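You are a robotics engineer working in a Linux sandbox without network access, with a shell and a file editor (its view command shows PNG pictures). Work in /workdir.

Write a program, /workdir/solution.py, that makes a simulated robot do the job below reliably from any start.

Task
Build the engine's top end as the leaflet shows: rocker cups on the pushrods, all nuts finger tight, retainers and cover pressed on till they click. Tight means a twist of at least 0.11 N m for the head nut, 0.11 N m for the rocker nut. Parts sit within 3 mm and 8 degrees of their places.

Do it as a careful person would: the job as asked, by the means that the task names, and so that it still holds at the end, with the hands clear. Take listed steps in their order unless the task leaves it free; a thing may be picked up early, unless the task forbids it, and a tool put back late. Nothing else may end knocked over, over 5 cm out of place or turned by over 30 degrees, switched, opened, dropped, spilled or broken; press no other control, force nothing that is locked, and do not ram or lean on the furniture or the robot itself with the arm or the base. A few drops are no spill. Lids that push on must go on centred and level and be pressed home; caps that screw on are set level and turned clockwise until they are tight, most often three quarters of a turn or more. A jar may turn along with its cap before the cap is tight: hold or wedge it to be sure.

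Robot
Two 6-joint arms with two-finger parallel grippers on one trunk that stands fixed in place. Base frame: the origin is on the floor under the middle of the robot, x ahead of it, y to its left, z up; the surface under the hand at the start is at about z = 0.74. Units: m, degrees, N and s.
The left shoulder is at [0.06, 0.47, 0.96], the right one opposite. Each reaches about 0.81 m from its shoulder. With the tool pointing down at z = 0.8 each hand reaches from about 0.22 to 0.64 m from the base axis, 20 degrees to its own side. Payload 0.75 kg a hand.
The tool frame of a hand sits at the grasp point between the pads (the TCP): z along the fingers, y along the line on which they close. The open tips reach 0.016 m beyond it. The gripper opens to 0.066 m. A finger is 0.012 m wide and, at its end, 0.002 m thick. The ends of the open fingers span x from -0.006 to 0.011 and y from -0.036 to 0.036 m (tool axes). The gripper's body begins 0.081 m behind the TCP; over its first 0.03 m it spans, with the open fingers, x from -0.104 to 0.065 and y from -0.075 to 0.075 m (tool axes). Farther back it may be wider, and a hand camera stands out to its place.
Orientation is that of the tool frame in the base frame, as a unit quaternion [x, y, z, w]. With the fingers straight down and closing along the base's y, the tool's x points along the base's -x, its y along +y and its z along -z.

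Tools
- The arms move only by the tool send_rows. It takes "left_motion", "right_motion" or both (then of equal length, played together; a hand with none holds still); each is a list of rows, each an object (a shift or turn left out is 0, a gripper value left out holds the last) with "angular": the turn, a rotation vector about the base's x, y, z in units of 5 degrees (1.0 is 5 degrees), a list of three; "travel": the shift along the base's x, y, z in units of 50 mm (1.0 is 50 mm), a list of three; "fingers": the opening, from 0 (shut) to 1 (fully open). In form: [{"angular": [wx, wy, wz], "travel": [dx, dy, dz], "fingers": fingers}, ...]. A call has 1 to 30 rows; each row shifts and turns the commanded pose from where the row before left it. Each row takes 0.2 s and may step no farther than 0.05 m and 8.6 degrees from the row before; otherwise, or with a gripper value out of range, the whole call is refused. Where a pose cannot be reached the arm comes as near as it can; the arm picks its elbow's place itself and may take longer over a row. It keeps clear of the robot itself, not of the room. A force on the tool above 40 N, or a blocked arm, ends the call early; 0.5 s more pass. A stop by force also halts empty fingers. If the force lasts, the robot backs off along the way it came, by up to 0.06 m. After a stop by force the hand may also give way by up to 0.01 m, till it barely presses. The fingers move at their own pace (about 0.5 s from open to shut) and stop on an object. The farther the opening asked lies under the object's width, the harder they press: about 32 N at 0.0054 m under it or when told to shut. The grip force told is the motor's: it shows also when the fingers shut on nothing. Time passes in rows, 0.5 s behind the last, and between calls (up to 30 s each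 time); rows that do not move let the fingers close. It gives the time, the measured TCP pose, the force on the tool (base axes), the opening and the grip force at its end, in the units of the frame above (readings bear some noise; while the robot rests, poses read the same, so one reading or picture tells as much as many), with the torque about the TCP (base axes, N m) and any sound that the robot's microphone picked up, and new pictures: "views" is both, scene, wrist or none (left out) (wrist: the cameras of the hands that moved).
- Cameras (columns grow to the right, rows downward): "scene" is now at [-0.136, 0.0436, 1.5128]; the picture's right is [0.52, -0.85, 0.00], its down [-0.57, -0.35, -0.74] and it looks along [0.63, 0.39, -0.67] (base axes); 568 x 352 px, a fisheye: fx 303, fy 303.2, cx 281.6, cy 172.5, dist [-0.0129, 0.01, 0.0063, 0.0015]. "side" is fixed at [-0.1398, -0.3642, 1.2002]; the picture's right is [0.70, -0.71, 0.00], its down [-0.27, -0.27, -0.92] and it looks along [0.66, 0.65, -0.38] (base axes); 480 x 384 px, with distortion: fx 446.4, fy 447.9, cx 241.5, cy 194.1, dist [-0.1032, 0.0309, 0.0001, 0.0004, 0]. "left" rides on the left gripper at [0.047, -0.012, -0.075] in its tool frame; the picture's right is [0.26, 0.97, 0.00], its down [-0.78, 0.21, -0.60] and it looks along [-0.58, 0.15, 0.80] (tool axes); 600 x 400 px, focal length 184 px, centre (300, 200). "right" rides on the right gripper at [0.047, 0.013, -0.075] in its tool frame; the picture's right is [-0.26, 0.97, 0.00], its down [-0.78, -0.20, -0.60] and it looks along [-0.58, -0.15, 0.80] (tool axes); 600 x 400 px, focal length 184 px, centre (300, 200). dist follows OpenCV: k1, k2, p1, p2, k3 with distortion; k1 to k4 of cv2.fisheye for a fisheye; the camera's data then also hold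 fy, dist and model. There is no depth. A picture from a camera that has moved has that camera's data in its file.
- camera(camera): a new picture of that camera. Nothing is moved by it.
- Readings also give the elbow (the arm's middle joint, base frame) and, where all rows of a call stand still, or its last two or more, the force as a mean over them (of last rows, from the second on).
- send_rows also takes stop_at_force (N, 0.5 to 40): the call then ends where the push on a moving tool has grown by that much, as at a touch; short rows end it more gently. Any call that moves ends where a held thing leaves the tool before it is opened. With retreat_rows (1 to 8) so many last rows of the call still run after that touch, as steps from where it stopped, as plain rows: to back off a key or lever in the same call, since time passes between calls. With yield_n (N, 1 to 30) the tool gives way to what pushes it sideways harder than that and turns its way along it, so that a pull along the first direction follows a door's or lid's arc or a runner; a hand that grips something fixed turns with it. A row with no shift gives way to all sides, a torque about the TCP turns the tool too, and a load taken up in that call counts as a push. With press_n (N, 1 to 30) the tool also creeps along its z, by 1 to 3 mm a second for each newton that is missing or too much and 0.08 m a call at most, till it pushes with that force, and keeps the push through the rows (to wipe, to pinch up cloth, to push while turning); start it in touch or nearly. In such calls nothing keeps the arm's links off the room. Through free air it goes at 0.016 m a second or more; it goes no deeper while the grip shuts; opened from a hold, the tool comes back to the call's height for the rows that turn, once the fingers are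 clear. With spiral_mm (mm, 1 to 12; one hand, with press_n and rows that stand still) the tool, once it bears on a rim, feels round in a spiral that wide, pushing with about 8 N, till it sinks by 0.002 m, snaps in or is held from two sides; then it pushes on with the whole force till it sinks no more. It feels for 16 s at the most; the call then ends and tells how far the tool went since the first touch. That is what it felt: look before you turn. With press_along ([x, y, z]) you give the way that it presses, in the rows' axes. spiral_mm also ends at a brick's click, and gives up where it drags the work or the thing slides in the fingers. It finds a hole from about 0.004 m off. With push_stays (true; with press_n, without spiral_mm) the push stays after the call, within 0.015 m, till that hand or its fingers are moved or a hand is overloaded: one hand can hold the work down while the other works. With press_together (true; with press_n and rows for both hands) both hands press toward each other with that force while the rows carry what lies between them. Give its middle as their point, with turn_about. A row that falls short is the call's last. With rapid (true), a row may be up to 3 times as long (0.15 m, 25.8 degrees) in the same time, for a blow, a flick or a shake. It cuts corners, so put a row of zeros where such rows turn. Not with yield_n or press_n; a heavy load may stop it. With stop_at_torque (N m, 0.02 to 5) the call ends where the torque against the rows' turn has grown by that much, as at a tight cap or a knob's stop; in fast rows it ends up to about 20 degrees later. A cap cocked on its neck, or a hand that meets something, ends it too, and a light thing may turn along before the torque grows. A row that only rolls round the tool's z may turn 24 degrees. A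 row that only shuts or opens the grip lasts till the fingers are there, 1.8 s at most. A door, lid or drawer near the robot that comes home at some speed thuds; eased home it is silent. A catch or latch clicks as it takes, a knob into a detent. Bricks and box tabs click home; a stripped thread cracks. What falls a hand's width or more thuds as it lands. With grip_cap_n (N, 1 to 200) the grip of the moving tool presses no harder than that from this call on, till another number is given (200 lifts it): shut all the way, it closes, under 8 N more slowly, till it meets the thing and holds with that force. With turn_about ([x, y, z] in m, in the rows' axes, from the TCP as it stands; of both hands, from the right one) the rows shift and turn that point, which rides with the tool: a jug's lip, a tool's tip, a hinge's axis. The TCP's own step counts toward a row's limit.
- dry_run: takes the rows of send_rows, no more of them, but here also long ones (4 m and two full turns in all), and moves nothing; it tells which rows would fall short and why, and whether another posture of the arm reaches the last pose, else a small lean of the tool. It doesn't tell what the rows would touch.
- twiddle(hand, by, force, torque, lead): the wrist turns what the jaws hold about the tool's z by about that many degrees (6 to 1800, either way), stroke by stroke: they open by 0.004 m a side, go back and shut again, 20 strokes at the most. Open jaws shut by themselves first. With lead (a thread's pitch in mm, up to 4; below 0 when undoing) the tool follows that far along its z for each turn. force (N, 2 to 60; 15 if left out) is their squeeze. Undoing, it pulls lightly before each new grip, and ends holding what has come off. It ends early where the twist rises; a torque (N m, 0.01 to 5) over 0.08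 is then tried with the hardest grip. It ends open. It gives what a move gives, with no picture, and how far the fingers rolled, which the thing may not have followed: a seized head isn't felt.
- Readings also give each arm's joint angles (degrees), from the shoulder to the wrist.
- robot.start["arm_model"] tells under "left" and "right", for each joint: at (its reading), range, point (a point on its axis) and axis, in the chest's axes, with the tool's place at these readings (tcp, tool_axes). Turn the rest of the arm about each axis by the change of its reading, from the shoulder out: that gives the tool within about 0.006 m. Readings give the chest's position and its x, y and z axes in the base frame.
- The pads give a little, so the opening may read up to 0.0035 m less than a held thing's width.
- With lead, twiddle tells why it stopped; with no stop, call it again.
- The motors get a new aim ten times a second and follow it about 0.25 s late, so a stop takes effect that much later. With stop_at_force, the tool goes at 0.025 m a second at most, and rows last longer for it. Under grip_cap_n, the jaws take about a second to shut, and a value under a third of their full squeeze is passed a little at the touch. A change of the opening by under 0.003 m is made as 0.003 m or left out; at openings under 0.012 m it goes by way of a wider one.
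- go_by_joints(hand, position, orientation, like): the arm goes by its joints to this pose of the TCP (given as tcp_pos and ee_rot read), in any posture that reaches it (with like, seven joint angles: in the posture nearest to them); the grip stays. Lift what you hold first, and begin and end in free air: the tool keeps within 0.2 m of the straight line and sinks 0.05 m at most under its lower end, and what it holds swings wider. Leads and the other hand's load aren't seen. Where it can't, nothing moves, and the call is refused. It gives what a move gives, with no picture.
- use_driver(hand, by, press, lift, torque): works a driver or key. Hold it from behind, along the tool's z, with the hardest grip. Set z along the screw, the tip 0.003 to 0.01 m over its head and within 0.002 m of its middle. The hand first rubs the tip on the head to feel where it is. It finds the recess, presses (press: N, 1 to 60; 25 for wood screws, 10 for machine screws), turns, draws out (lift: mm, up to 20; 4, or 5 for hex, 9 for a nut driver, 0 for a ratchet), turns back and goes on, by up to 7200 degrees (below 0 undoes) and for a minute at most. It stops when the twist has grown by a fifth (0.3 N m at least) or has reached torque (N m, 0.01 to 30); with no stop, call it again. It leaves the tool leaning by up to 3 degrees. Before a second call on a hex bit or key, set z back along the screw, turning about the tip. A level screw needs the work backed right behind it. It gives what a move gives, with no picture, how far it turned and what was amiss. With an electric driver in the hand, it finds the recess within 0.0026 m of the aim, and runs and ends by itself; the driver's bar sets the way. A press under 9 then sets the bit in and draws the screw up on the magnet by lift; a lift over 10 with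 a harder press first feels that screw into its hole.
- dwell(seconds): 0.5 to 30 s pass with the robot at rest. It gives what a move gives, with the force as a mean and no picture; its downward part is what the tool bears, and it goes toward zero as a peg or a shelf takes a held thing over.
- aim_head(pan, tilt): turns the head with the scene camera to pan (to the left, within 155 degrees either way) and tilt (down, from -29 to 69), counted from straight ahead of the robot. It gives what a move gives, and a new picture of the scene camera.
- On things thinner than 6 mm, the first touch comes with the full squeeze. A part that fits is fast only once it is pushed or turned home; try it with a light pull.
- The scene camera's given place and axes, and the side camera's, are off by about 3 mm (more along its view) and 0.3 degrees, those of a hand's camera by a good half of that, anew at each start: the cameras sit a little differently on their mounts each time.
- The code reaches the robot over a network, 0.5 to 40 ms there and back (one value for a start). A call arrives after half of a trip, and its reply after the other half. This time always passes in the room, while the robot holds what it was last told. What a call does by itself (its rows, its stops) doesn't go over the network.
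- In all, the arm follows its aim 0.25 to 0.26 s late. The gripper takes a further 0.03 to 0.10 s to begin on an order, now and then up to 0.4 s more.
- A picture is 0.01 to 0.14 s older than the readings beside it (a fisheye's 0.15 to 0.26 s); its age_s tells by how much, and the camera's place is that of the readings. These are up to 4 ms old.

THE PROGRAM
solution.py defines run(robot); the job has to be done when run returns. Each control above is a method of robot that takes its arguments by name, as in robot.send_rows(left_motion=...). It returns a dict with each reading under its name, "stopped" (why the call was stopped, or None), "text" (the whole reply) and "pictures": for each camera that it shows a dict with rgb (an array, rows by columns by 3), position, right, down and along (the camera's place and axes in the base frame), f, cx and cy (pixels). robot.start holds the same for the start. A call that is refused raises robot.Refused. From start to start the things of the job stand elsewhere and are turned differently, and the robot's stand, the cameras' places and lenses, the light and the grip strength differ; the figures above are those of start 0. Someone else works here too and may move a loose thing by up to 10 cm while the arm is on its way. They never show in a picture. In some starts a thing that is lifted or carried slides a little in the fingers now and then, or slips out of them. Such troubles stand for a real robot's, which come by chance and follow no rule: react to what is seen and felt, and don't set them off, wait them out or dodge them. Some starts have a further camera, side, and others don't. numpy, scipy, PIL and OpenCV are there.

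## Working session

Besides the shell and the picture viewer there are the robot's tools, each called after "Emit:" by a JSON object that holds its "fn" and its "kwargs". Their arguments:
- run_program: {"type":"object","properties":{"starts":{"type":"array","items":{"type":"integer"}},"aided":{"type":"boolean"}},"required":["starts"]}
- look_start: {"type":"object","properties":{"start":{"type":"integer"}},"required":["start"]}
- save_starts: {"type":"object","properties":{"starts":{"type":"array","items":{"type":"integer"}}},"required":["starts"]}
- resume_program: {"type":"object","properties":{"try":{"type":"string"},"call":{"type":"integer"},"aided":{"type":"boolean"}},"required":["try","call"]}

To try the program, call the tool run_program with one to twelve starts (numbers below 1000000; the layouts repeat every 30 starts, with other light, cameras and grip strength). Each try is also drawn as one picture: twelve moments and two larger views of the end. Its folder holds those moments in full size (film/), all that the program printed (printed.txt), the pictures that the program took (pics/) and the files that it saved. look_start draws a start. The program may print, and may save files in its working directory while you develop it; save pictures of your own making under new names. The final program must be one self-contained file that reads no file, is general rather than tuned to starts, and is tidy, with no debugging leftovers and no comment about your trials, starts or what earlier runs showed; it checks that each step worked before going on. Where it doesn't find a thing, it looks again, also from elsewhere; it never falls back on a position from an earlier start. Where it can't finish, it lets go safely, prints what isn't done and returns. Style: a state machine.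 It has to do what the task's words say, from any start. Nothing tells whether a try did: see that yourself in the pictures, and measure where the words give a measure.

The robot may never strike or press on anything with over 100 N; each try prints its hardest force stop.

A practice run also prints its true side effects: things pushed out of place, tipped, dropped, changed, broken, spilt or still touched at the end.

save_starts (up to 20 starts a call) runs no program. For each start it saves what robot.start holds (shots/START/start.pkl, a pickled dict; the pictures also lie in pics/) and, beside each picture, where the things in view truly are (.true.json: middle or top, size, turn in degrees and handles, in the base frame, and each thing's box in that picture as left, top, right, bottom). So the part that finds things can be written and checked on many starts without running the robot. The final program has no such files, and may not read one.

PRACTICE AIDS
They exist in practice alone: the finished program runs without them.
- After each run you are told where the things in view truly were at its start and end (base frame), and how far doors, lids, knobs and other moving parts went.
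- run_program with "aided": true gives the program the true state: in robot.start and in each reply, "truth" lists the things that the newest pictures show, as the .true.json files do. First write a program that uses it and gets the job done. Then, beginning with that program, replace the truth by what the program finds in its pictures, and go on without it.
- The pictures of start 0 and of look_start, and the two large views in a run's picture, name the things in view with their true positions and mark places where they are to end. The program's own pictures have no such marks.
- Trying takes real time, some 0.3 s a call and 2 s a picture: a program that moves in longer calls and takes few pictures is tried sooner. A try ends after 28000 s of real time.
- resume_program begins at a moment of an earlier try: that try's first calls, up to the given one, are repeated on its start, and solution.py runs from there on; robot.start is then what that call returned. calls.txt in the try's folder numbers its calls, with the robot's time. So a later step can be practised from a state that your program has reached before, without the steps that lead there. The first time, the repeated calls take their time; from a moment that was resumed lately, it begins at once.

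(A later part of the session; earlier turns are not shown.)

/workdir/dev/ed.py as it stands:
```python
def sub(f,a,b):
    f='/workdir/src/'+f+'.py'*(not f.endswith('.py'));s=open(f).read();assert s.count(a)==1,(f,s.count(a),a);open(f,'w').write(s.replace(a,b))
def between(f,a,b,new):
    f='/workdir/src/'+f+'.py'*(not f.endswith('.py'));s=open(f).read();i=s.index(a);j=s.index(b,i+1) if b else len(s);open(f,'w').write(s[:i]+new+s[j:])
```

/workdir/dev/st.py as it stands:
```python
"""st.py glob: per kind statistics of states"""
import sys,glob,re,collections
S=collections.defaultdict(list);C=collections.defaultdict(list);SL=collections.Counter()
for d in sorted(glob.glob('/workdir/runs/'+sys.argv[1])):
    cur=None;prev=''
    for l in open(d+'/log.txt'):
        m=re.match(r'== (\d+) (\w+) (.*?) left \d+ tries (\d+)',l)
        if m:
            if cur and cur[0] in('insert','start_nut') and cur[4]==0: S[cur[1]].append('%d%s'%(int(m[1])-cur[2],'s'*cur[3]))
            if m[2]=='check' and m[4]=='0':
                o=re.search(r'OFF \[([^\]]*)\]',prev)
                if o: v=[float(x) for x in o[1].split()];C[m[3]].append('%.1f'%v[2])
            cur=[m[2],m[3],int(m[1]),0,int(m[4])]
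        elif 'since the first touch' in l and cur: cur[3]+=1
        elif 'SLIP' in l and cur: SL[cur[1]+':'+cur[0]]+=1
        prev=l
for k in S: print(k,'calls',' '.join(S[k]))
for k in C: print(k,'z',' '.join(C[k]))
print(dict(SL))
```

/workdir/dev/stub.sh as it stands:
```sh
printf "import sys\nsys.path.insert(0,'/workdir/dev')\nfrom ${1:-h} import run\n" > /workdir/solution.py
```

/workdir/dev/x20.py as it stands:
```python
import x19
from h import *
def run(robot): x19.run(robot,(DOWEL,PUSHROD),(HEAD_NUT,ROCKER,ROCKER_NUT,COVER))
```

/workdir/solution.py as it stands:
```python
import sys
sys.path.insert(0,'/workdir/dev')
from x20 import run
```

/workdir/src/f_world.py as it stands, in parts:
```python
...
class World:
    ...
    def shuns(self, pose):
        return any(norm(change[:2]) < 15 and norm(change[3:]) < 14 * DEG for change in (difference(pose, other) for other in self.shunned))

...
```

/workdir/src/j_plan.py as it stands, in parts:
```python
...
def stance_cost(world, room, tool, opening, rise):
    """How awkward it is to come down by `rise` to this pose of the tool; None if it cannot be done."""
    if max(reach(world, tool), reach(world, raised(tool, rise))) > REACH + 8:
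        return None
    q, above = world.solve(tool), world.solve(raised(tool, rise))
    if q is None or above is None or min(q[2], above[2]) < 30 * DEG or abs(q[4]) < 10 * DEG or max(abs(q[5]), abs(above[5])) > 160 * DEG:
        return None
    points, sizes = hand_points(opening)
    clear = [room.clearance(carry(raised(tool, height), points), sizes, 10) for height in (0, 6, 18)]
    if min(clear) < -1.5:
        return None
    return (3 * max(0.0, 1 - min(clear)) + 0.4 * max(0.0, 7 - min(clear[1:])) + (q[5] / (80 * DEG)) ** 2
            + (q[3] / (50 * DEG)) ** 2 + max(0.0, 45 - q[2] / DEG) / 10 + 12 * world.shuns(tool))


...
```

```bash
cd /workdir; cat > /tmp/e.py <<'EOF'
from ed import *
sub('j_plan',"max(0.0, 45 - q[2] / DEG) / 10 + 12 * world.shuns(tool))","max(0.0, 45 - q[2] / DEG) / 10 + max(0.0, q[4] / DEG - 105) / 5\n            + 12 * world.shuns(tool))")
EOF
cd dev; PYTHONPATH=. python3 /tmp/e.py; cd ..; sh dev/stub.sh; cat dev/h.py; cat src/e_arm.py
```

```text
"""Development harness: logging, checkpoints."""
import os
for _k in ('OMP_NUM_THREADS','OPENBLAS_NUM_THREADS'): os.environ[_k]='1'
from v import *
from rec import *
import v as _v, io, re, sys
np.set_printoptions(suppress=True,linewidth=200,precision=2)
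KINDS={k.name:k for k in vars(_v).values() if isinstance(k,Kind)}
LOG=[None]
def log(*a):
    if LOG[0] is None: LOG[0]=open('log.txt','w')
    print(*a,file=LOG[0],flush=True)
QUIET=[False];NOTES=[]
def both(*a):
    if sys.exc_info()[0] and issubclass(sys.exc_info()[0],ValueError): log(traceback.format_exc())
    log('!!',*a)
    if not QUIET[0]: print(*a)
    elif not re.search('DROP|let fall',str(a[0])): NOTES.append('['+str(a[0])[:40]+']')
_v.print=both
class P(pickle.Pickler):
    def persistent_id(s,o):
        if isinstance(o,Kind): return 'k'+o.name
        if isinstance(o,(Rec,Play)): return 'robot'
        if isinstance(o,Picture): return 'none'
        if isinstance(o,Shape):
            for k in KINDS.values():
                if k.shape is o: return 's'+k.name
        if isinstance(o,np.ndarray) and o.ndim==3 and o.dtype==np.uint8: return 'none'
def save(b,tag=''):
    with open('ck_%04d_%.2f.pkl'%(b.robot.n,b.hand.arm.reply['t']),'wb') as f: P(f).dump((b,b.robot.n))
def restore(path,robot):
    class U(pickle.Unpickler):
        def persistent_load(s,i): return robot if i=='robot' else None if i=='none' else KINDS[i[1:]] if i[0]=='k' else KINDS[i[1:]].shape
    b,robot.n=U(open(path,'rb')).load();return upgrade(b)
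def begin(robot):
    robot=Rec(robot)
    if robot.start['t']>1:
        c=glob.glob('/workdir/runs/*_start%s/ck_*.pkl'%os.getcwd().split('start')[-1]);c=[f for f in c if abs(float(f.split('_')[-1][:-4])-robot.start['t'])<2.5]
        for f in sorted(c,reverse=True):
            b=restore(f,robot)
            if np.abs(np.array(b.hand.arm.reply['left_joint angles'])-robot.start['left_joint angles']).max()<0.25:
                both('resumed',f);b.arm.__dict__.setdefault('commanded',b.arm.chain.pose(b.arm.aim));robot.base=robot.n;robot._put('resumed',{},f)
                [setattr(j,'idle',getattr(j,'idle',[])) or setattr(j,'strokes',getattr(j,'strokes',0)) for j in b.jobs];b.hand.picture=Picture(robot.start['pictures']['left']);b.world.mask_fingers(b.hand.picture,b.arm.gap);return b
        raise SystemExit('no checkpoint')
    return Builder(robot)
def pose6(p): return '%s %s'%(p[:3,3].round(1),(spin_vector(p[:3,:3])/DEG).round(1))
def state(hand):
    r=hand.arm.reply
    return 'F%s gap %.1f/%.0fN'%(np.array(r['left_ft_force']).round(0).astype(int),hand.arm.gap,r['left_grasp_force'])
def sups(w): return ' '.join('%s:%.2f'%(t.kind.name.replace(' ','')[:7],t.support) for t in w.things if t.watched and t.support is not None)
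def extra(r):
    keep=[l for l in r['text'].split('\n') if not re.match(r'(t|(left|right) joints allow.*|stops so far.*|(left|right)_mean force|left_\w+( angles)?|right_\w+( angles)?|chest \w+|head pan, tilt|truth)\s*:',l)]
    return ' | '.join(keep)[:300]
B=[None]
def off():
    b=B[0]
    if b is None or b.job is None: return ''
    o=b.offset()
    return 'OFF '+pose6(o) if norm(o[:2,3])<15 else ''
def wrap_method(cls,name):
    f=getattr(cls,name)
    def g(s,*a,**k):
        r=f(s,*a,**k);w=s.world
        e=''
        if a and isinstance(a[0],np.ndarray) and a[0].shape==(4,4):
            d=difference(w.tool(),a[0]);e='err %s %s'%((carry(w.tool(),(0,0,TIP))-carry(a[0],(0,0,TIP))).round(1),(d[3:]/DEG).round(1))
        look=k.get('look',name in('travel','look'))
        log(' ',s.robot.n,'t%.0f'%s.arm.reply['t'],name,e,state(s),sups(w) if look else '',('held %s %.0f'%(s.held.pose[:3,3].round(1),180-lean(s.held.pose)/DEG)) if s.held and look else '',off() if look else '')
        return r
    setattr(cls,name,g)
for n in('line','travel','fingers','look'): wrap_method(Hand,n)
_take=Arm.take
def take(s,reply):
    e=extra(reply) if 'text' in reply and reply is not s.robot.start else ''
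    if e: log('    >>',s.robot.n,e)
    return _take(s,reply)
Arm.take=take
_roll=Arm.roll
def roll(s,angle,*a,**k):
    q=s.q[5];r=_roll(s,angle,*a,**k);b=B[0];e=''
    if b and s.reply.get('truth'):
        p=b.seat();t=[t for t in s.reply['truth'] if t['name']==b.job.kind.name and np.hypot(t['centre'][0]*1000-p[0,3],t['centre'][1]*1000-p[1,3])<20]
        if t: e='true %s %s'%(t[0]['yaw'],t[0]['centre'][2])
    log(' ',s.robot.n,'t%.0f roll %.0f>%.0f tw %.2f'%(s.reply['t'],q/DEG,s.q[5]/DEG,s.twist()),state(b.hand) if b else '',e);return r
Arm.roll=roll
_note=Hand.note
def note(s,look):
    _note(s,look)
    if look and sys._getframe(1).f_code.co_name=='screw': log(' ',s.robot.n,'seen',sups(s.world),off(),'miss',(difference(s.world.tool(),B[0].over_nut())*[1,1,1,57,57,57]).round(1))
Hand.note=note
_slip=World.allow_slip
def slip(s,pic,thing,shapes):
    p=thing.pose;_slip(s,pic,thing,shapes)
    if p is not thing.pose: log('    SLIP',pose6(thing.pose@inverse(p)),(thing.pose[:3,3]-p[:3,3]).round(1))
World.allow_slip=slip
_find=Scene.find
def find(s,*a,**k):
    t=time.process_time();r=_find(s,*a,**k);NOTES.append('%.2f/%d'%(r[1],lean(r[0])/DEG) if r[0] is not None else '-');log('    found %.2f'%r[1],pose6(r[0])+' lean %.0f'%(lean(r[0])/DEG) if r[0] is not None else '','%.0fs'%(time.process_time()-t));return r
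Scene.find=find
_study=World.study
def study(s,pic,gap):
    _study(s,pic,gap)
    if B[0]:
        back=inverse(s.camera());sh=s.shapes()
        uv=[pic.project(carry(back@s.pose(t),pic.outline(sh[t],back@s.pose(t),s.screens(t,sh))[0])).astype(np.float32) for t in sh]
        pickle.dump((uv,[t.kind.name for t in sh],cv2.imencode('.jpg',pic.rgb[:,:,::-1],[1,95])[1]),open('ov_%04d.pkl'%B[0].robot.n,'wb'))
World.study=study
_spot=_v.choose_spot
def spot(*a):
    t=time.process_time();r=_spot(*a);held=r[0]@a[1].pose;NOTES.append('set');log('    spot tool lean %.0f'%(180-lean(r[0])/DEG),'part lean %.0f'%(lean(held)/DEG),'settles',pose6(r[1]),'%.0fs'%(time.process_time()-t));return r
_v.choose_spot=spot
def upgrade(b):
    """old checkpoints"""
    b.hand.__dict__.setdefault('grip_gap',b.arm.gap if b.hand.held else 0.)
    b.world.__dict__.setdefault('shunned',[]);b.scout.__dict__.setdefault('table',WORK_AREA[(WORK_AREA[:,1]>-130)&(WORK_AREA[:,0]>200)])
    for t in b.world.things: t.__dict__.setdefault('least',SEEN)
    for j in b.jobs: j.__dict__.setdefault('refuted',[]);j.__dict__.setdefault('until',j.stop)
    if b.job and b.job.home is None: b.job.home=b.world.pose(b.job.thing)
    g=getattr(b,'grip',None)
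    if g is not None and not hasattr(g,'serves'): b.grip=Grip(g.kind,g.yaw,g.tilt,g.roll,g.rake)
    if not hasattr(b.scout,'ground'):
        pts=np.concatenate([carry(b.world.pose(t),t.kind.skin)[:,:2] for t in b.world.things if t.kind.tints and t.kind is not LEAFLET or t.kind is STAND]).astype(np.float32)
        hull=cv2.convexHull(pts);b.scout.ground=np.array([p for p in WORK_AREA[::2] if cv2.pointPolygonTest(hull,p[:2],True)>22])
    return b
def go(b,until=None):
    B[0]=b;t0=time.process_time();last=None
    while b.state:
        if b.state!='survey' and b.robot.n!=last and b.state in('approach','carry','insert','start_nut','recover','search','tighten','press','check','regrip'): save(b);last=b.robot.n
        st=b.state;log('==',b.robot.n,st,b.job.kind.name if b.job else '','left',len(b.jobs),'tries',b.job.tries if b.job else 0,'cpu %.0f'%(time.process_time()-t0))
        b.step()
        if b.state=='recover' and b.hand.has_lost_hold():
            r=b.robot.camera(camera='scene');key=b.job.kind.name.split()[-1]
            both('DROP',b.job.kind.name,'at',b.robot.n,'t',b.arm.reply['t'],pose6(b.world.pose(b.job.thing)),'home',pose6(b.job.home),[(t['centre'],t.get('size'),t.get('yaw')) for t in r.get('truth',[]) if t['name'].endswith(key) or key=='rocker' and t['name']=='rocker arm'])
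        if st=='approach' and getattr(b,'grip',None): g=b.grip;log('    %s yaw %.0f tilt %.0f rake %.0f'%(type(g).__name__,g.yaw/DEG,g.tilt/DEG,getattr(g,'rake',0)),(b.arm.q/DEG).round(0),pose6(b.world.pose(b.job.thing)))
        if until and until(b): save(b);break
def run(robot): go(begin(robot))
# ------------------------------------------------------------------ the arm

MOVING = [0, 1, 3, 4, 5, 6]
WRIST = 200.0    # from the wrist's middle to the grasp point
GIVE = np.radians([0.14, 0.14, 0.13, 0.6, 0.4, 0.0])    # how far each joint bends per N m
REACH = 596.0    # from the shoulder to the wrist, short of a straight elbow


class Chain:
    """The joints of the left arm, as the robot describes them."""

    def __init__(self, start):
        model = start["arm_model"]["left"]
        chest = frame(np.array(start["chest position"]) * 1000)
        self.rest = np.radians(model["at"])[MOVING]
        self.limits = np.radians(model["range"])[MOVING]
        self.points = carry(chest, np.array(model["point"])[MOVING] * 1000)
        self.axes = np.array([unit(model["axis"][j]) for j in MOVING])
        self.tool = chest @ frame(np.array(model["tcp"]) * 1000, Rotation.from_matrix(np.array(model["tool_axes"]).T).as_matrix())
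        self.shoulder = self.points[1]

    def forward(self, q):
        """The tool's pose, and the motion that each joint gives it (base frame, about the grasp point)."""
        turn, shift, points, axes = np.eye(3), np.zeros(3), np.zeros((6, 3)), np.zeros((6, 3))
        for j in range(6):
            points[j], axes[j] = turn @ self.points[j] + shift, turn @ self.axes[j]
            turn = turn @ spin(self.axes[j] * (q[j] - self.rest[j]))
            shift = points[j] - turn @ self.points[j]
        pose = frame(shift, turn) @ self.tool
        return pose, np.c_[np.cross(axes, pose[:3, 3] - points), axes].T

    def pose(self, q):
        return self.forward(q)[0]

    def loads(self, q):
        """How hard the hand's weight turns each joint: the lever, in units of 0.3 m."""
        pose, motions = self.forward(q)
        return -(motions[2] + np.cross(motions[3:].T, -120 * pose[:3, 2])[:, 2]) / 300

    def seed(self, pose):
        """Joint angles with the elbow up that bring the tool near to pose."""
        away = pose[:3, 3] - WRIST * pose[:3, 2] - self.shoulder
        bearing = math.atan2(away[1], away[0])
        bend = math.acos(min(norm(away) / 606, 0.99))
        rise = math.atan2(away[2], norm(away[:2]))
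        return np.array([-bearing, 78.7 * DEG - bend - rise, 11.3 * DEG + 2 * bend, 0, 90 * DEG + rise - bend, wrap(facing(pose) - bearing)])


class Stiction:
    """How far the aim of each joint must lead before the joint follows; learnt from every free move."""

    def __init__(self, chain):
        self.chain = chain
        self.payload = 0.0
        self.terms = np.radians([[0, 0.2, -0.3, 0, -0.1, 0],         # sag
                                 [0, -1.0, 0, 0, -0.1, 0],           # sag by the hand's weight
                                 [0, -0.3, -0.2, -1.0, -0.7, 0],     # sag by the payload
                                 [0.15, 0.45, 0.4, 0.15, 0.3, 0.2],  # friction
                                 [0, 0.5, 0.1, 0, 0.1, 0],           # friction by the hand's weight
                                 [0, 0.1, 0.05, 0.2, 0.1, 0]]).T     # friction by the payload
        sizes = [(0.3, 0.4, 0.2 if j < 3 else 0.8, 0.2, 0.25, 0.1 if j < 3 else 0.3) for j in range(6)]
        self.spread = np.array([np.diag(np.radians(size) ** 2) for size in sizes])

    def features(self, q, ways):
        loads, torques = self.chain.loads(q), -self.payload * self.chain.forward(q)[1][2] / 1000
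        return np.c_[np.ones(6), loads, torques, ways, ways * abs(loads), ways * abs(torques)]

    def lead(self, q, ways):
        return (self.features(q, ways) * self.terms).sum(1)

    def learn(self, q, ways, leads):
        self.spread += np.diag(np.radians([0.025, 0.005, 0, 0.02, 0.005, 0]) ** 2)
        for j, feature in enumerate(self.features(q, ways)):
            if ways[j]:
                gain = self.spread[j] @ feature / (feature @ self.spread[j] @ feature + (0.17 * DEG) ** 2)
                self.terms[j] += gain * (leads[j] - feature @ self.terms[j])
                self.spread[j] -= np.outer(gain, feature @ self.spread[j])


class Arm:
    """Moves the left arm by its joint angles, leading each joint's aim through its friction."""

    def __init__(self, robot):
        self.robot = robot
        self.chain = Chain(robot.start)
        self.stiction = Stiction(self.chain)
        self.clicks = 0
        self.take(robot.start)
        self.aim, self.commanded = self.q.copy(), self.chain.pose(self.q)
        self.owed = np.zeros(6)    # what each joint was asked for and has not yet followed

    def take(self, reply):
        """Notes a reply; the rounded joint angles are sharpened with the tool's pose."""
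        q = np.radians(reply["left_joint angles"])[MOVING]
        read = frame(np.array(reply["left_tcp_pos"]) * 1000, Rotation.from_quat(reply["left_ee_rot"]).as_matrix())
        pose, motions = self.chain.forward(q)
        weights = np.r_[np.full(3, 1 / 0.06), np.full(3, 1 / (0.06 * DEG))]
        slope = np.r_[motions * weights[:, None], np.eye(6) / (0.04 * DEG)]
        self.q = q + np.linalg.lstsq(slope, np.r_[difference(read, pose) * weights, np.zeros(6)], rcond=None)[0]
        self.reply = reply
        self.gap = reply["left_finger_gap"] * 1000
        self.clicks += any(sound in str(reply.get("heard")) for sound in ("snap", "click"))
        return reply

    def row(self, step):
        """The robot takes a row to 0.1 mm and 0.01 degrees; what is rounded off is made up in the next one."""
        shift, turn = step[:3].round(1), (step[3:] / DEG).round(2)
        self.commanded = nudged(self.commanded, np.r_[shift, turn * DEG])
        return {"travel": (shift / 50).tolist(), "angular": (turn / 5).tolist()}

    def rows(self, aims):
        rows = []
        for aim in aims:
            step = difference(self.chain.pose(aim), self.commanded)
            parts = int(max(norm(step[:3]) / 46, norm(step[3:]) / (8 * DEG))) + 1
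            for share in np.arange(1, parts + 1) / parts:
                rows.append(self.row(difference(self.chain.pose(self.aim + share * (aim - self.aim)), self.commanded)))
            self.aim = aim
        return rows

    def send(self, rows, look=False, **options):
        """Tells whether the rows ran to their end."""
        for first in range(0, len(rows), 30):
            views = "wrist" if look and first + 30 >= len(rows) else "none"
            reply = self.take(self.robot.send_rows(left_motion=rows[first:first + 30], views=views, **options))
            if reply["stopped"] or "out of reach" in reply["text"]:
                self.relax()
                return False
        return True

    def relax(self):
        """Aims the arm where it stands, so that it presses on nothing and its aim is known."""
        self.aim, self.owed = self.q + self.stiction.lead(self.q, np.zeros(6)), np.zeros(6)
        pose = self.commanded = self.chain.pose(self.aim)
        try:
            self.take(self.robot.go_by_joints(hand="left", position=(pose[:3, 3] / 1000).tolist(),
                                              orientation=Rotation.from_matrix(pose[:3, :3]).as_quat().tolist(),
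                                              like=np.insert(np.degrees(self.q), 2, 0.0).tolist()))
        except self.robot.Refused:
            self.aim, self.commanded = self.q.copy(), self.chain.pose(self.q)

    def follow(self, path, opening=None, look=False, free=True):
        """Runs through a list of joint angles, one for each row; free says that the hand will touch nothing."""
        path, ways, aims = np.r_[[self.q], path], np.zeros(6), []
        fine = (np.ptp(path, axis=0) < 0.6 * DEG) & (self.owed * (path[-1] - path[0]) > 0)
        extra = self.owed * fine
        for q, step in zip(path[1:], np.diff(path, axis=0)):
            ways = np.where(abs(step) > 1e-5, np.sign(step), ways)
            if not aims:
                aims.append(self.q + self.stiction.lead(self.q, 0.8 * ways))
            aims.append(q + self.stiction.lead(q, ways) + extra)
        rows = self.rows(aims) + [{}]
        if opening is not None:
            rows[len(rows) // 3]["fingers"] = opening / OPEN
        if not self.send(rows, look):
            return False
        stuck = free & (abs(self.q - path[0]) < 0.04 * DEG)
        self.owed = stuck * np.clip(extra + 0.7 * (path[-1] - self.q), -0.3 * DEG, 0.3 * DEG)
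        if free:
            turned = ((self.q - path) * ways).max(0) > 0.15 * DEG
            asked = ((path[-1] - path) * ways).max(0) > 0.3 * DEG
            self.stiction.learn(self.q, ways * (turned | asked), self.aim - self.q)
        return True

    def fingers(self, opening, look=False, **options):
        self.send([{"fingers": opening / OPEN}], look, **options)

    def spiral(self):
        """Feels round for a hole under a light push, and lets up again."""
        self.take(self.robot.send_rows(left_motion=[{}] * 10, press_n=8, press_along=[0, 0, -1], spiral_mm=3, views="none"))
        self.relax()

    def press(self, force):
        """Pushes straight down till it clicks or the push has grown to force. Each joint's aim leads by as much
        as the push bends it, so the tool neither leans nor drags sideways."""
        start, clicks = self.q, self.clicks
        pose, motions = self.chain.forward(start)
        torques = -motions[2] / 1000
        for push in range(4, 2 * force, 4):
            q = start + np.linalg.solve(motions, np.eye(6)[2]) * (self.chain.pose(self.q)[2, 3] - pose[2, 3])
            aim = q + self.stiction.lead(q, np.clip(20 * torques, -1, 1)) + GIVE * torques * push
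            if not self.send(self.rows([aim]) + [{}] * 2) or self.clicks > clicks or self.reply["left_ft_force"][2] > force:
                break
        self.relax()

    def roll(self, angle, sink=0.0, opening=None, look=False, **options):
        """Turns the last joint alone to an angle, after opening the fingers or letting the aim sink."""
        motions = self.chain.forward(self.aim)[1]
        rows = [] if opening is None else [{"fingers": opening / OPEN}]
        rows += self.rows([self.aim - sink * np.linalg.solve(motions, np.eye(6)[2])] if sink else [])
        turn = angle - self.aim[5]
        count = int(abs(turn) / (23 * DEG)) + 1
        axis = self.chain.forward(self.aim)[1][3:, 5]
        rows += [self.row(np.r_[0, 0, 0, axis * turn / count]) for _ in range(count)]
        self.aim = np.r_[self.aim[:5], angle]
        return self.send(rows + [{}] * 2, look, **options)

    def twist(self):
        """How hard the last joint turns clockwise."""
        return np.array(self.reply["left_ft_torque"]) @ self.chain.forward(self.q)[1][3:, 5]
```

Emit:
{"fn": "run_program", "kwargs": {"starts": [70,71,72,73,74,75,76,77], "aided": true}}

```text
start 70: the program ran to its end; ended at 1450 s after 619 calls; force stops 0; side effects: none; picture: runs/046_start70/film.png
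truly, at the start (base frame, m): locating dowel middle [0.576, 0.115, 0.76], turned -99.0 degrees; locating dowel middle [0.568, 0.065, 0.76], turned -99.0 degrees; copper head gasket middle [0.326, 0.508, 0.755], turned -66.0 degrees; cylinder head middle [0.514, 0.572, 0.784], turned -114.0 degrees; valve spring middle [0.517, 0.124, 0.761], turned -99.0 degrees; engine pushrod middle [0.557, -0.004, 0.805], turned -99.0 degrees; rocker arm middle [0.472, 0.02, 0.757], turned -99.0 degrees; valve spring middle [0.509, 0.075, 0.761], turned -99.0 degrees; engine pushrod middle [0.549, -0.058, 0.805], turned -99.0 degrees; rocker arm middle [0.465, -0.025, 0.757], turned -99.0 degrees; head nut middle [0.398, 0.143, 0.761], turned -99.0 degrees; head nut middle [0.389, 0.086, 0.761], turned -99.0 degrees; head nut middle [0.38, 0.028, 0.761], turned -99.0 degrees; head nut middle [0.371, -0.029, 0.761], turned -99.0 degrees; spring retainer middle [0.457, 0.133, 0.754], turned -99.0 degrees; rocker nut middle [0.486, -0.07, 0.757], turned -99.0 degrees
truly, at the end (base frame, m): locating dowel middle [0.445, 0.394, 0.824], turned -68.0 degrees; locating dowel middle [0.445, 0.286, 0.824], turned -68.0 degrees; copper head gasket middle [0.455, 0.339, 0.823], turned -90.0 degrees; cylinder head middle [0.452, 0.339, 0.868], turned -90.0 degrees; valve spring middle [0.432, 0.36, 0.871], turned -89.0 degrees; engine pushrod middle [0.481, 0.36, 0.841], turned 170.0 degrees; rocker arm middle [0.457, 0.36, 0.9], turned -91.0 degrees; valve spring middle [0.432, 0.318, 0.871], turned -79.0 degrees; engine pushrod middle [0.482, 0.319, 0.841], turned -173.0 degrees; rocker arm middle [0.458, 0.318, 0.9], turned -87.0 degrees; head nut middle [0.412, 0.394, 0.865],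 turned -101.0 degrees; head nut middle [0.498, 0.286, 0.865], turned -44.0 degrees; head nut middle [0.412, 0.286, 0.865], turned -108.0 degrees; head nut middle [0.498, 0.394, 0.865], turned -27.0 degrees; spring retainer middle [0.432, 0.36, 0.886], turned -70.0 degrees; rocker nut middle [0.456, 0.318, 0.912], turned -130.0 degrees
The top end is built.

start 71: the program ran to its end; ended at 1468 s after 631 calls; force stops 0; side effects: none; picture: runs/046_start71/film.png
truly, at the start (base frame, m): locating dowel middle [0.56, 0.042, 0.76], turned -106.0 degrees; copper head gasket middle [0.355, 0.565, 0.755], turned -94.0 degrees; cylinder head middle [0.526, 0.578, 0.784], turned -75.0 degrees; valve spring middle [0.515, 0.107, 0.761], turned -106.0 degrees; engine pushrod middle [0.541, -0.025, 0.805], turned -106.0 degrees; rocker arm middle [0.459, 0.008, 0.757], turned -106.0 degrees; valve spring middle [0.502, 0.058, 0.761], turned -106.0 degrees; engine pushrod middle [0.526, -0.078, 0.805], turned -106.0 degrees; rocker arm middle [0.446, -0.035, 0.757], turned -106.0 degrees; head nut middle [0.4, 0.139, 0.761], turned -106.0 degrees; head nut middle [0.384, 0.083, 0.761], turned -106.0 degrees; head nut middle [0.369, 0.027, 0.761], turned -106.0 degrees; head nut middle [0.353, -0.029, 0.761], turned -106.0 degrees; spring retainer middle [0.458, 0.123, 0.754], turned -106.0 degrees; rocker nut middle [0.462, -0.083, 0.757], turned -106.0 degrees; spring retainer middle [0.444, 0.075, 0.754], turned -106.0 degrees
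truly, at the end (base frame, m): locating dowel middle [0.495, 0.286, 0.824], turned -74.0 degrees; copper head gasket middle [0.506, 0.34, 0.823], turned -90.0 degrees; cylinder head middle [0.502, 0.34, 0.868], turned -90.0 degrees; valve spring middle [0.481, 0.361, 0.871], turned -89.0 degrees; engine pushrod middle [0.531, 0.362, 0.841], turned -49.0 degrees; rocker arm middle [0.507, 0.361, 0.9], turned -90.0 degrees; valve spring middle [0.483, 0.319, 0.871], turned -82.0 degrees; engine pushrod middle [0.532, 0.32, 0.841], turned 171.0 degrees; rocker arm middle [0.508, 0.318, 0.9], turned -91.0 degrees; head nut middle [0.462, 0.394, 0.865], turned -88.0 degrees; head nut middle [0.548, 0.286, 0.865], turned -90.0 degrees; head nut middle [0.462, 0.286, 0.865], turned -100.0 degrees; head nut middle [0.548, 0.394, 0.865], turned -86.0 degrees; spring retainer middle [0.482, 0.361, 0.886], turned -80.0 degrees; rocker nut middle [0.506, 0.319, 0.912], turned -101.0 degrees; spring retainer middle [0.482, 0.319, 0.886], turned -79.0 degrees
The top end is built.

start 72: the program ran to its end; ended at 1423 s after 578 calls; force stops 0; side effects: none; picture: runs/046_start72/film.png
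truly, at the start (base frame, m): locating dowel middle [0.493, 0.163, 0.76], turned -97.0 degrees; locating dowel middle [0.487, 0.114, 0.76], turned -97.0 degrees; copper head gasket middle [0.242, 0.54, 0.755], turned -92.0 degrees; cylinder head middle [0.431, 0.635, 0.784], turned -98.0 degrees; valve spring middle [0.433, 0.17, 0.761], turned -97.0 degrees; engine pushrod middle [0.479, 0.044, 0.805], turned -97.0 degrees; rocker arm middle [0.392, 0.064, 0.757], turned -97.0 degrees; valve spring middle [0.428, 0.121, 0.761], turned -97.0 degrees; engine pushrod middle [0.473, -0.01, 0.805], turned -97.0 degrees; rocker arm middle [0.387, 0.02, 0.757], turned -97.0 degrees; head nut middle [0.314, 0.184, 0.761], turned -97.0 degrees; head nut middle [0.307, 0.127, 0.761], turned -97.0 degrees; head nut middle [0.301, 0.069, 0.761], turned -97.0 degrees; head nut middle [0.294, 0.012, 0.761], turned -97.0 degrees; spring retainer middle [0.374, 0.177, 0.754], turned -97.0 degrees; rocker nut middle [0.41, -0.025, 0.757], turned -97.0 degrees
truly, at the end (base frame, m): locating dowel middle [0.395, 0.444, 0.824], turned -71.0 degrees; locating dowel middle [0.395, 0.336, 0.824], turned -38.0 degrees; copper head gasket middle [0.406, 0.389, 0.823], turned -90.0 degrees; cylinder head middle [0.401, 0.391, 0.868], turned -90.0 degrees; valve spring middle [0.381, 0.412, 0.871], turned -80.0 degrees; engine pushrod middle [0.432, 0.411, 0.841], turned -52.0 degrees; rocker arm middle [0.406, 0.411, 0.9], turned -90.0 degrees; valve spring middle [0.381, 0.37, 0.871], turned -60.0 degrees; engine pushrod middle [0.432, 0.369, 0.841], turned -51.0 degrees; rocker arm middle [0.407, 0.37, 0.9], turned -90.0 degrees; head nut middle [0.362, 0.444, 0.865], turned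 -30.0 degrees; head nut middle [0.448, 0.336, 0.865], turned -94.0 degrees; head nut middle [0.362, 0.336, 0.865], turned -100.0 degrees; head nut middle [0.448, 0.444, 0.865], turned -78.0 degrees; spring retainer middle [0.381, 0.412, 0.886], turned -59.0 degrees; rocker nut middle [0.405, 0.37, 0.912], turned -99.0 degrees
The top end is built.

start 73: the program ran to its end; ended at 1343 s after 546 calls; force stops 0; side effects: none; picture: runs/046_start73/film.png
truly, at the start (base frame, m): locating dowel middle [0.484, 0.156, 0.76], turned -88.0 degrees; copper head gasket middle [0.326, 0.496, 0.755], turned -74.0 degrees; cylinder head middle [0.527, 0.561, 0.784], turned -75.0 degrees; valve spring middle [0.423, 0.204, 0.761], turned -88.0 degrees; engine pushrod middle [0.487, 0.086, 0.805], turned -88.0 degrees; rocker arm middle [0.399, 0.093, 0.757], turned -88.0 degrees; valve spring middle [0.425, 0.154, 0.761], turned -88.0 degrees; engine pushrod middle [0.489, 0.031, 0.805], turned -88.0 degrees; rocker arm middle [0.4, 0.048, 0.757], turned -88.0 degrees; head nut middle [0.303, 0.199, 0.761], turned -88.0 degrees; head nut middle [0.305, 0.141, 0.761], turned -88.0 degrees; head nut middle [0.307, 0.083, 0.761], turned -88.0 degrees; head nut middle [0.309, 0.025, 0.761], turned -88.0 degrees; spring retainer middle [0.363, 0.202, 0.754], turned -88.0 degrees; rocker nut middle [0.43, 0.007, 0.757], turned -88.0 degrees; spring retainer middle [0.365, 0.152, 0.754], turned -88.0 degrees
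truly, at the end (base frame, m): locating dowel middle [0.445, 0.286, 0.824], turned -51.0 degrees; copper head gasket middle [0.455, 0.34, 0.823], turned -90.0 degrees; cylinder head middle [0.452, 0.34, 0.868], turned -90.0 degrees; valve spring middle [0.432, 0.361, 0.871], turned -178.0 degrees; engine pushrod middle [0.482, 0.361, 0.841], turned -49.0 degrees; rocker arm middle [0.457, 0.361, 0.9], turned -90.0 degrees; valve spring middle [0.432, 0.318, 0.871], turned -71.0 degrees; engine pushrod middle [0.482, 0.319, 0.841], turned -38.0 degrees; rocker arm middle [0.457, 0.319, 0.9], turned -91.0 degrees; head nut middle [0.412, 0.394, 0.865], turned -90.0 degrees; head nut middle [0.498, 0.286, 0.865], turned -95.0 degrees; head nut middle [0.412, 0.286, 0.865], turned -108.0 degrees; head nut middle [0.498, 0.394, 0.865], turned -29.0 degrees; spring retainer middle [0.432, 0.36, 0.886], turned 23.0 degrees; rocker nut middle [0.456, 0.319, 0.912], turned -100.0 degrees; spring retainer middle [0.432, 0.318, 0.886], turned -59.0 degrees
The top end is built.

start 74: the program ran to its end; ended at 1372 s after 587 calls; force stops 0; side effects: none; picture: runs/046_start74/film.png
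truly, at the start (base frame, m): locating dowel middle [0.518, 0.158, 0.76], turned -89.0 degrees; locating dowel middle [0.518, 0.108, 0.76], turned -89.0 degrees; copper head gasket middle [0.383, 0.55, 0.755], turned -68.0 degrees; cylinder head middle [0.555, 0.559, 0.784], turned -97.0 degrees; valve spring middle [0.458, 0.157, 0.761], turned -89.0 degrees; engine pushrod middle [0.519, 0.038, 0.805], turned -89.0 degrees; rocker arm middle [0.431, 0.047, 0.757], turned -89.0 degrees; valve spring middle [0.458, 0.107, 0.761], turned -89.0 degrees; engine pushrod middle [0.52, -0.017, 0.805], turned -89.0 degrees; rocker arm middle [0.431, 0.002, 0.757], turned -89.0 degrees; head nut middle [0.338, 0.156, 0.761], turned -89.0 degrees; head nut middle [0.339, 0.098, 0.761], turned -89.0 degrees; head nut middle [0.339, 0.04, 0.761], turned -89.0 degrees; head nut middle [0.34, -0.018, 0.761], turned -89.0 degrees; spring retainer middle [0.398, 0.156, 0.754], turned -89.0 degrees; rocker nut middle [0.46, -0.04, 0.757], turned -89.0 degrees
truly, at the end (base frame, m): locating dowel middle [0.445, 0.394, 0.824], turned -59.0 degrees; locating dowel middle [0.445, 0.286, 0.824], turned -35.0 degrees; copper head gasket middle [0.456, 0.34, 0.823], turned -90.0 degrees; cylinder head middle [0.451, 0.34, 0.868], turned -91.0 degrees; valve spring middle [0.431, 0.362, 0.871], turned -49.0 degrees; engine pushrod middle [0.48, 0.361, 0.841], turned -39.0 degrees; rocker arm middle [0.457, 0.362, 0.9], turned -91.0 degrees; valve spring middle [0.431, 0.319, 0.871], turned -48.0 degrees; engine pushrod middle [0.481, 0.32, 0.841], turned -39.0 degrees; rocker arm middle [0.456, 0.319, 0.9], turned -92.0 degrees; head nut middle [0.412, 0.394, 0.865], turned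 -91.0 degrees; head nut middle [0.498, 0.286, 0.865], turned -92.0 degrees; head nut middle [0.412, 0.286, 0.865], turned -108.0 degrees; head nut middle [0.498, 0.394, 0.865], turned -28.0 degrees; spring retainer middle [0.431, 0.362, 0.886], turned -58.0 degrees; rocker nut middle [0.455, 0.319, 0.912], turned 104.0 degrees
The top end is built.

start 75: the program ran to its end; ended at 1370 s after 593 calls; force stops 0; side effects: none; picture: runs/046_start75/film.png
truly, at the start (base frame, m): copper head gasket middle [0.313, 0.545, 0.755], turned -74.0 degrees; cylinder head middle [0.538, 0.57, 0.784], turned -88.0 degrees; valve spring middle [0.471, 0.147, 0.761], turned -86.0 degrees; engine pushrod middle [0.538, 0.031, 0.805], turned -86.0 degrees; rocker arm middle [0.45, 0.035, 0.757], turned -86.0 degrees; valve spring middle [0.474, 0.097, 0.761], turned -86.0 degrees; engine pushrod middle [0.542, -0.024, 0.805], turned -86.0 degrees; rocker arm middle [0.453, -0.01, 0.757], turned -86.0 degrees; head nut middle [0.351, 0.139, 0.761], turned -86.0 degrees; head nut middle [0.355, 0.081, 0.761], turned -86.0 degrees; head nut middle [0.359, 0.023, 0.761], turned -86.0 degrees; head nut middle [0.362, -0.035, 0.761], turned -86.0 degrees; spring retainer middle [0.411, 0.143, 0.754], turned -86.0 degrees; rocker nut middle [0.484, -0.05, 0.757], turned -86.0 degrees; spring retainer middle [0.414, 0.093, 0.754], turned -86.0 degrees; rocker nut middle [0.424, -0.054, 0.757], turned -86.0 degrees
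truly, at the end (base frame, m): locating dowel middle [0.445, 0.286, 0.824], turned -41.0 degrees; copper head gasket middle [0.455, 0.339, 0.823], turned -90.0 degrees; cylinder head middle [0.452, 0.339, 0.868], turned -90.0 degrees; valve spring middle [0.432, 0.36, 0.871], turned -50.0 degrees; engine pushrod middle [0.482, 0.36, 0.841], turned -40.0 degrees; rocker arm middle [0.457, 0.36, 0.9], turned -91.0 degrees; valve spring middle [0.431, 0.318, 0.871], turned -61.0 degrees; engine pushrod middle [0.482, 0.319, 0.841], turned -171.0 degrees; rocker arm middle [0.458, 0.318, 0.9], turned -91.0 degrees; head nut middle [0.412, 0.394, 0.865], turned -88.0 degrees; head nut middle [0.498, 0.286, 0.865], turned -90.0 degrees; head nut middle [0.412, 0.286, 0.865], turned -101.0 degrees; head nut middle [0.498, 0.394, 0.865], turned -27.0 degrees; spring retainer middle [0.432, 0.36, 0.886], turned -60.0 degrees; rocker nut middle [0.456, 0.318, 0.912], turned -103.0 degrees; spring retainer middle [0.432, 0.318, 0.886], turned -59.0 degrees
The top end is built.

start 76: the program ran to its end; ended at 1529 s after 647 calls; force stops 0; side effects: none; picture: runs/046_start76/film.png
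truly, at the start (base frame, m): locating dowel middle [0.559, 0.13, 0.76], turned -105.0 degrees; locating dowel middle [0.546, 0.082, 0.76], turned -105.0 degrees; copper head gasket middle [0.305, 0.578, 0.755], turned -102.0 degrees; cylinder head middle [0.511, 0.569, 0.784], turned -99.0 degrees; valve spring middle [0.501, 0.145, 0.761], turned -105.0 degrees; engine pushrod middle [0.529, 0.014, 0.805], turned -105.0 degrees; rocker arm middle [0.446, 0.046, 0.757], turned -105.0 degrees; valve spring middle [0.488, 0.097, 0.761], turned -105.0 degrees; engine pushrod middle [0.515, -0.039, 0.805], turned -105.0 degrees; rocker arm middle [0.435, 0.002, 0.757], turned -105.0 degrees; head nut middle [0.385, 0.175, 0.761], turned -105.0 degrees; head nut middle [0.37, 0.119, 0.761], turned -105.0 degrees; head nut middle [0.355, 0.063, 0.761], turned -105.0 degrees; head nut middle [0.341, 0.007, 0.761], turned -105.0 degrees; spring retainer middle [0.443, 0.16, 0.754], turned -105.0 degrees; rocker nut middle [0.451, -0.046, 0.757], turned -105.0 degrees
truly, at the end (base frame, m): locating dowel middle [0.445, 0.394, 0.824], turned -80.0 degrees; locating dowel middle [0.445, 0.286, 0.824], turned -74.0 degrees; copper head gasket middle [0.455, 0.339, 0.823], turned -90.0 degrees; cylinder head middle [0.452, 0.339, 0.868], turned -90.0 degrees; valve spring middle [0.432, 0.36, 0.871], turned -89.0 degrees; engine pushrod middle [0.481, 0.36, 0.841], turned -59.0 degrees; rocker arm middle [0.458, 0.36, 0.9], turned -90.0 degrees; valve spring middle [0.432, 0.318, 0.871], turned -70.0 degrees; engine pushrod middle [0.481, 0.319, 0.841], turned -124.0 degrees; rocker arm middle [0.457, 0.318, 0.9], turned -90.0 degrees; head nut middle [0.412, 0.394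, 0.865], turned -31.0 degrees; head nut middle [0.498, 0.286, 0.865], turned -91.0 degrees; head nut middle [0.412, 0.286, 0.865], turned -108.0 degrees; head nut middle [0.498, 0.394, 0.865], turned -89.0 degrees; spring retainer middle [0.432, 0.36, 0.886], turned -53.0 degrees; rocker nut middle [0.456, 0.318, 0.912], turned -98.0 degrees
The top end is built.

start 77: the program ran to its end; ended at 1334 s after 554 calls; force stops 0; side effects: none; picture: runs/046_start77/film.png
truly, at the start (base frame, m): locating dowel middle [0.535, 0.171, 0.76], turned -102.0 degrees; locating dowel middle [0.525, 0.122, 0.76], turned -102.0 degrees; copper head gasket middle [0.309, 0.468, 0.755], turned -93.0 degrees; cylinder head middle [0.496, 0.524, 0.784], turned -117.0 degrees; valve spring middle [0.477, 0.183, 0.761], turned -102.0 degrees; engine pushrod middle [0.511, 0.053, 0.805], turned -102.0 degrees; rocker arm middle [0.426, 0.081, 0.757], turned -102.0 degrees; valve spring middle [0.466, 0.134, 0.761], turned -102.0 degrees; engine pushrod middle [0.499, -0.001, 0.805], turned -102.0 degrees; rocker arm middle [0.417, 0.037, 0.757], turned -102.0 degrees; head nut middle [0.359, 0.208, 0.761], turned -102.0 degrees; head nut middle [0.347, 0.151, 0.761], turned -102.0 degrees; head nut middle [0.335, 0.094, 0.761], turned -102.0 degrees; head nut middle [0.323, 0.037, 0.761], turned -102.0 degrees; spring retainer middle [0.418, 0.195, 0.754], turned -102.0 degrees; rocker nut middle [0.436, -0.01, 0.757], turned -102.0 degrees
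truly, at the end (base frame, m): locating dowel middle [0.445, 0.394, 0.824], turned -76.0 degrees; locating dowel middle [0.445, 0.286, 0.824], turned -60.0 degrees; copper head gasket middle [0.454, 0.34, 0.823], turned -90.0 degrees; cylinder head middle [0.451, 0.34, 0.868], turned -90.0 degrees; valve spring middle [0.431, 0.361, 0.871], turned -30.0 degrees; engine pushrod middle [0.481, 0.361, 0.841], turned -49.0 degrees; rocker arm middle [0.455, 0.361, 0.9], turned -91.0 degrees; valve spring middle [0.431, 0.319, 0.871], turned -60.0 degrees; engine pushrod middle [0.481, 0.319, 0.841], turned -50.0 degrees; rocker arm middle [0.456, 0.319, 0.9], turned -90.0 degrees; head nut middle [0.412, 0.394, 0.865], turned -162.0 degrees; head nut middle [0.498, 0.286, 0.865], turned -103.0 degrees; head nut middle [0.412, 0.286, 0.865], turned -112.0 degrees; head nut middle [0.498, 0.394, 0.865], turned -95.0 degrees; spring retainer middle [0.431, 0.361, 0.886], turned 162.0 degrees; rocker nut middle [0.455, 0.319, 0.912], turned -103.0 degrees
The top end is built.
```

```bash
cd /workdir; cat solution.py; python3 dev/st.py '046*' | cut -c1-260 | head -60; grep -c SLIP runs/046*/log.txt
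```

```text
import sys
sys.path.insert(0,'/workdir/dev')
from h import run
dowel calls 8 4 22s 5 4 4 4 4 5 5 6 6 13 4 10 4
gasket calls 7 6 7 6 6 9 6 6
head calls 7 7 10 7 10 11 11 7
head nut calls 4 4 5 4 2 6 3 2 4 3 2 2 2 2 5 2 3 6 2 6 10 2 2 3 2 2 4 3 2 2
spring calls 8 31s 10 35s 8 9 8 8 10 14 8 13 9 9 8 9
retainer calls 6 7 5 4 5 8 4 4 4 5 7 5 7 5 4 4
pushrod calls 13 15 36 14 18 24 26 13 14 13 15 20 14 54s 15 18
rocker calls 6 5 5 7 7 6 5 6 7 9 5 6 4 4 4 5
rocker nut calls 2 3 3 2 2 2 2 2 3 2 3 2 2 2 2 2
cover calls 14 15 8 8 8 11 8 8
dowel z 0.7 0.4 0.2 -0.4 1.2 1.1 0.7 0.9 0.8 0.4 0.8 1.3 0.6 0.9 1.3 1.0
gasket z -0.0 0.2 -0.4 0.1 0.8 0.2 -0.6 0.4
head z -1.0 0.1 -1.2 0.1 -1.1 -1.0 -0.8 -1.2
head nut z 0.2 -0.6 -0.1 -0.1 -1.0 -0.4 0.0 -0.6 -0.6 0.6 0.3 -0.9 -0.5 0.1 -0.3 0.0 -0.7 -0.1 0.5 -0.6 -0.4 7.5 -0.3 -0.8 -0.5 0.2 6.7 -1.2 -0.6 -0.4
spring z 1.3 1.0 1.0 0.8 0.7 -0.1 1.3 0.5 0.4 1.6 0.4 0.2 1.4 0.8 0.9 1.3
retainer z 0.8 0.7 1.7 1.1 1.3 0.8 1.2 1.0 0.8 0.2 0.6 1.1 0.5 -0.2 1.2 0.6
pushrod z 0.6 0.6 0.9 -0.1 3.0 0.2 -0.5 0.4 -2.3 -1.4 0.6 0.3 0.2 0.2 -0.2 0.5
rocker z 1.7 1.2 1.6 0.7 0.9 1.3 1.7 1.4 0.4 -0.5 1.7 1.5 1.3 1.2 1.0 1.0
rocker nut z 6.8 6.4 6.3 6.6 0.2 7.2 0.1 6.6 6.8 6.3 6.4 6.8 6.9 6.5 -0.2 6.2
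cover z -0.8 -1.2 -1.1 -0.6 -1.8 -1.0 -1.2 -1.1
{'spring:lift': 6, 'spring:insert': 2, 'pushrod:lift': 1, 'dowel:insert': 1, 'cover:insert': 1, 'spring:carry': 2, 'pushrod:insert': 13, 'pushrod:regrip': 2}
runs/046_start70/log.txt:3
runs/046_start71/log.txt:3
runs/046_start72/log.txt:2
runs/046_start73/log.txt:3
runs/046_start74/log.txt:2
runs/046_start75/log.txt:3
runs/046_start76/log.txt:11
runs/046_start77/log.txt:1
```

View /workdir/runs/046_start76/film.png

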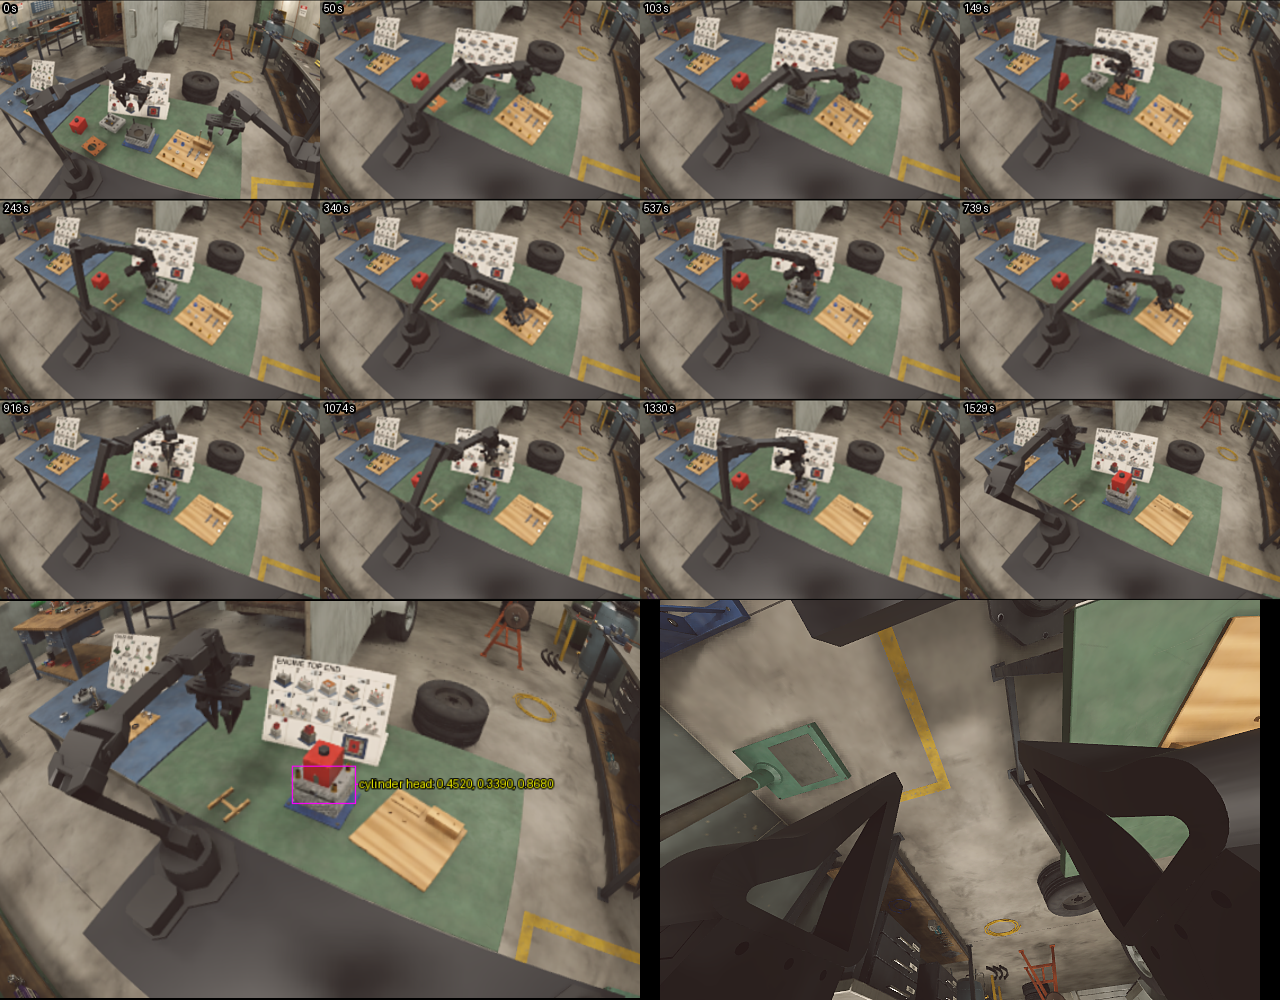

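```bash
cd /workdir; grep -n "regrip\|!!" runs/046*/log.txt | cut -c1-200 | head -20; grep -n "==.*pushrod" runs/046_start71/log.txt | cut -c1-100; grep -n "==.*pushrod" runs/046_start76/log.txt | cut -c1-100
```

```text
runs/046_start70/log.txt:880:!! The top end is built.
runs/046_start71/log.txt:889:!! The top end is built.
runs/046_start72/log.txt:844:!! The top end is built.
runs/046_start73/log.txt:797:!! The top end is built.
runs/046_start74/log.txt:845:!! The top end is built.
runs/046_start75/log.txt:859:!! The top end is built.
runs/046_start76/log.txt:644:== 459 regrip pushrod left 6 tries 1 cpu 132
runs/046_start76/log.txt:927:!! The top end is built.
runs/046_start77/log.txt:815:!! The top end is built.
542:== 383 approach pushrod left 7 tries 0 cpu 95
545:== 384 grasp pushrod left 7 tries 0 cpu 95
549:== 387 lift pushrod left 7 tries 0 cpu 96
551:== 388 carry pushrod left 7 tries 0 cpu 96
553:== 389 insert pushrod left 7 tries 0 cpu 97
590:== 425 release pushrod left 7 tries 0 cpu 109
593:== 427 check pushrod left 7 tries 0 cpu 109
594:== 427 next pushrod left 6 tries 0 cpu 109
595:== 427 approach pushrod left 6 tries 0 cpu 109
598:== 428 grasp pushrod left 6 tries 0 cpu 110
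602:== 431 lift pushrod left 6 tries 0 cpu 110
604:== 432 carry pushrod left 6 tries 0 cpu 110
606:== 434 insert pushrod left 6 tries 0 cpu 111
621:== 448 release pushrod left 6 tries 0 cpu 117
624:== 450 check pushrod left 6 tries 0 cpu 118
625:== 450 next pushrod left 5 tries 0 cpu 118
515:== 359 approach pushrod left 7 tries 0 cpu 90
518:== 360 grasp pushrod left 7 tries 0 cpu 90
522:== 363 lift pushrod left 7 tries 0 cpu 90
524:== 364 carry pushrod left 7 tries 0 cpu 91
526:== 365 insert pushrod left 7 tries 0 cpu 91
541:== 379 release pushrod left 7 tries 0 cpu 96
544:== 381 check pushrod left 7 tries 0 cpu 96
545:== 381 next pushrod left 6 tries 0 cpu 96
546:== 381 approach pushrod left 6 tries 0 cpu 96
549:== 382 grasp pushrod left 6 tries 0 cpu 97
554:== 386 lift pushrod left 6 tries 0 cpu 97
556:== 387 carry pushrod left 6 tries 0 cpu 97
558:== 389 insert pushrod left 6 tries 0 cpu 98
620:== 443 release pushrod left 6 tries 0 cpu 121
623:== 445 check pushrod left 6 tries 0 cpu 122
625:== 447 search pushrod left 6 tries 0 cpu 123
633:== 451 approach pushrod left 6 tries 1 cpu 126
636:== 453 grasp pushrod left 6 tries 1 cpu 131
642:== 458 lift pushrod left 6 tries 1 cpu 132
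644:== 459 regrip pushrod left 6 tries 1 cpu 132
656:== 467 approach pushrod left 6 tries 2 cpu 137
659:== 468 grasp pushrod left 6 tries 2 cpu 139
665:== 473 lift pushrod left 6 tries 2 cpu 139
667:== 474 carry pushrod left 6 tries 2 cpu 139
669:== 476 insert pushrod left 6 tries 2 cpu 141
678:== 484 release pushrod left 6 tries 2 cpu 144
681:== 486 check pushrod left 6 tries 2 cpu 144
682:== 486 next pushrod left 5 tries 2 cpu 144
```

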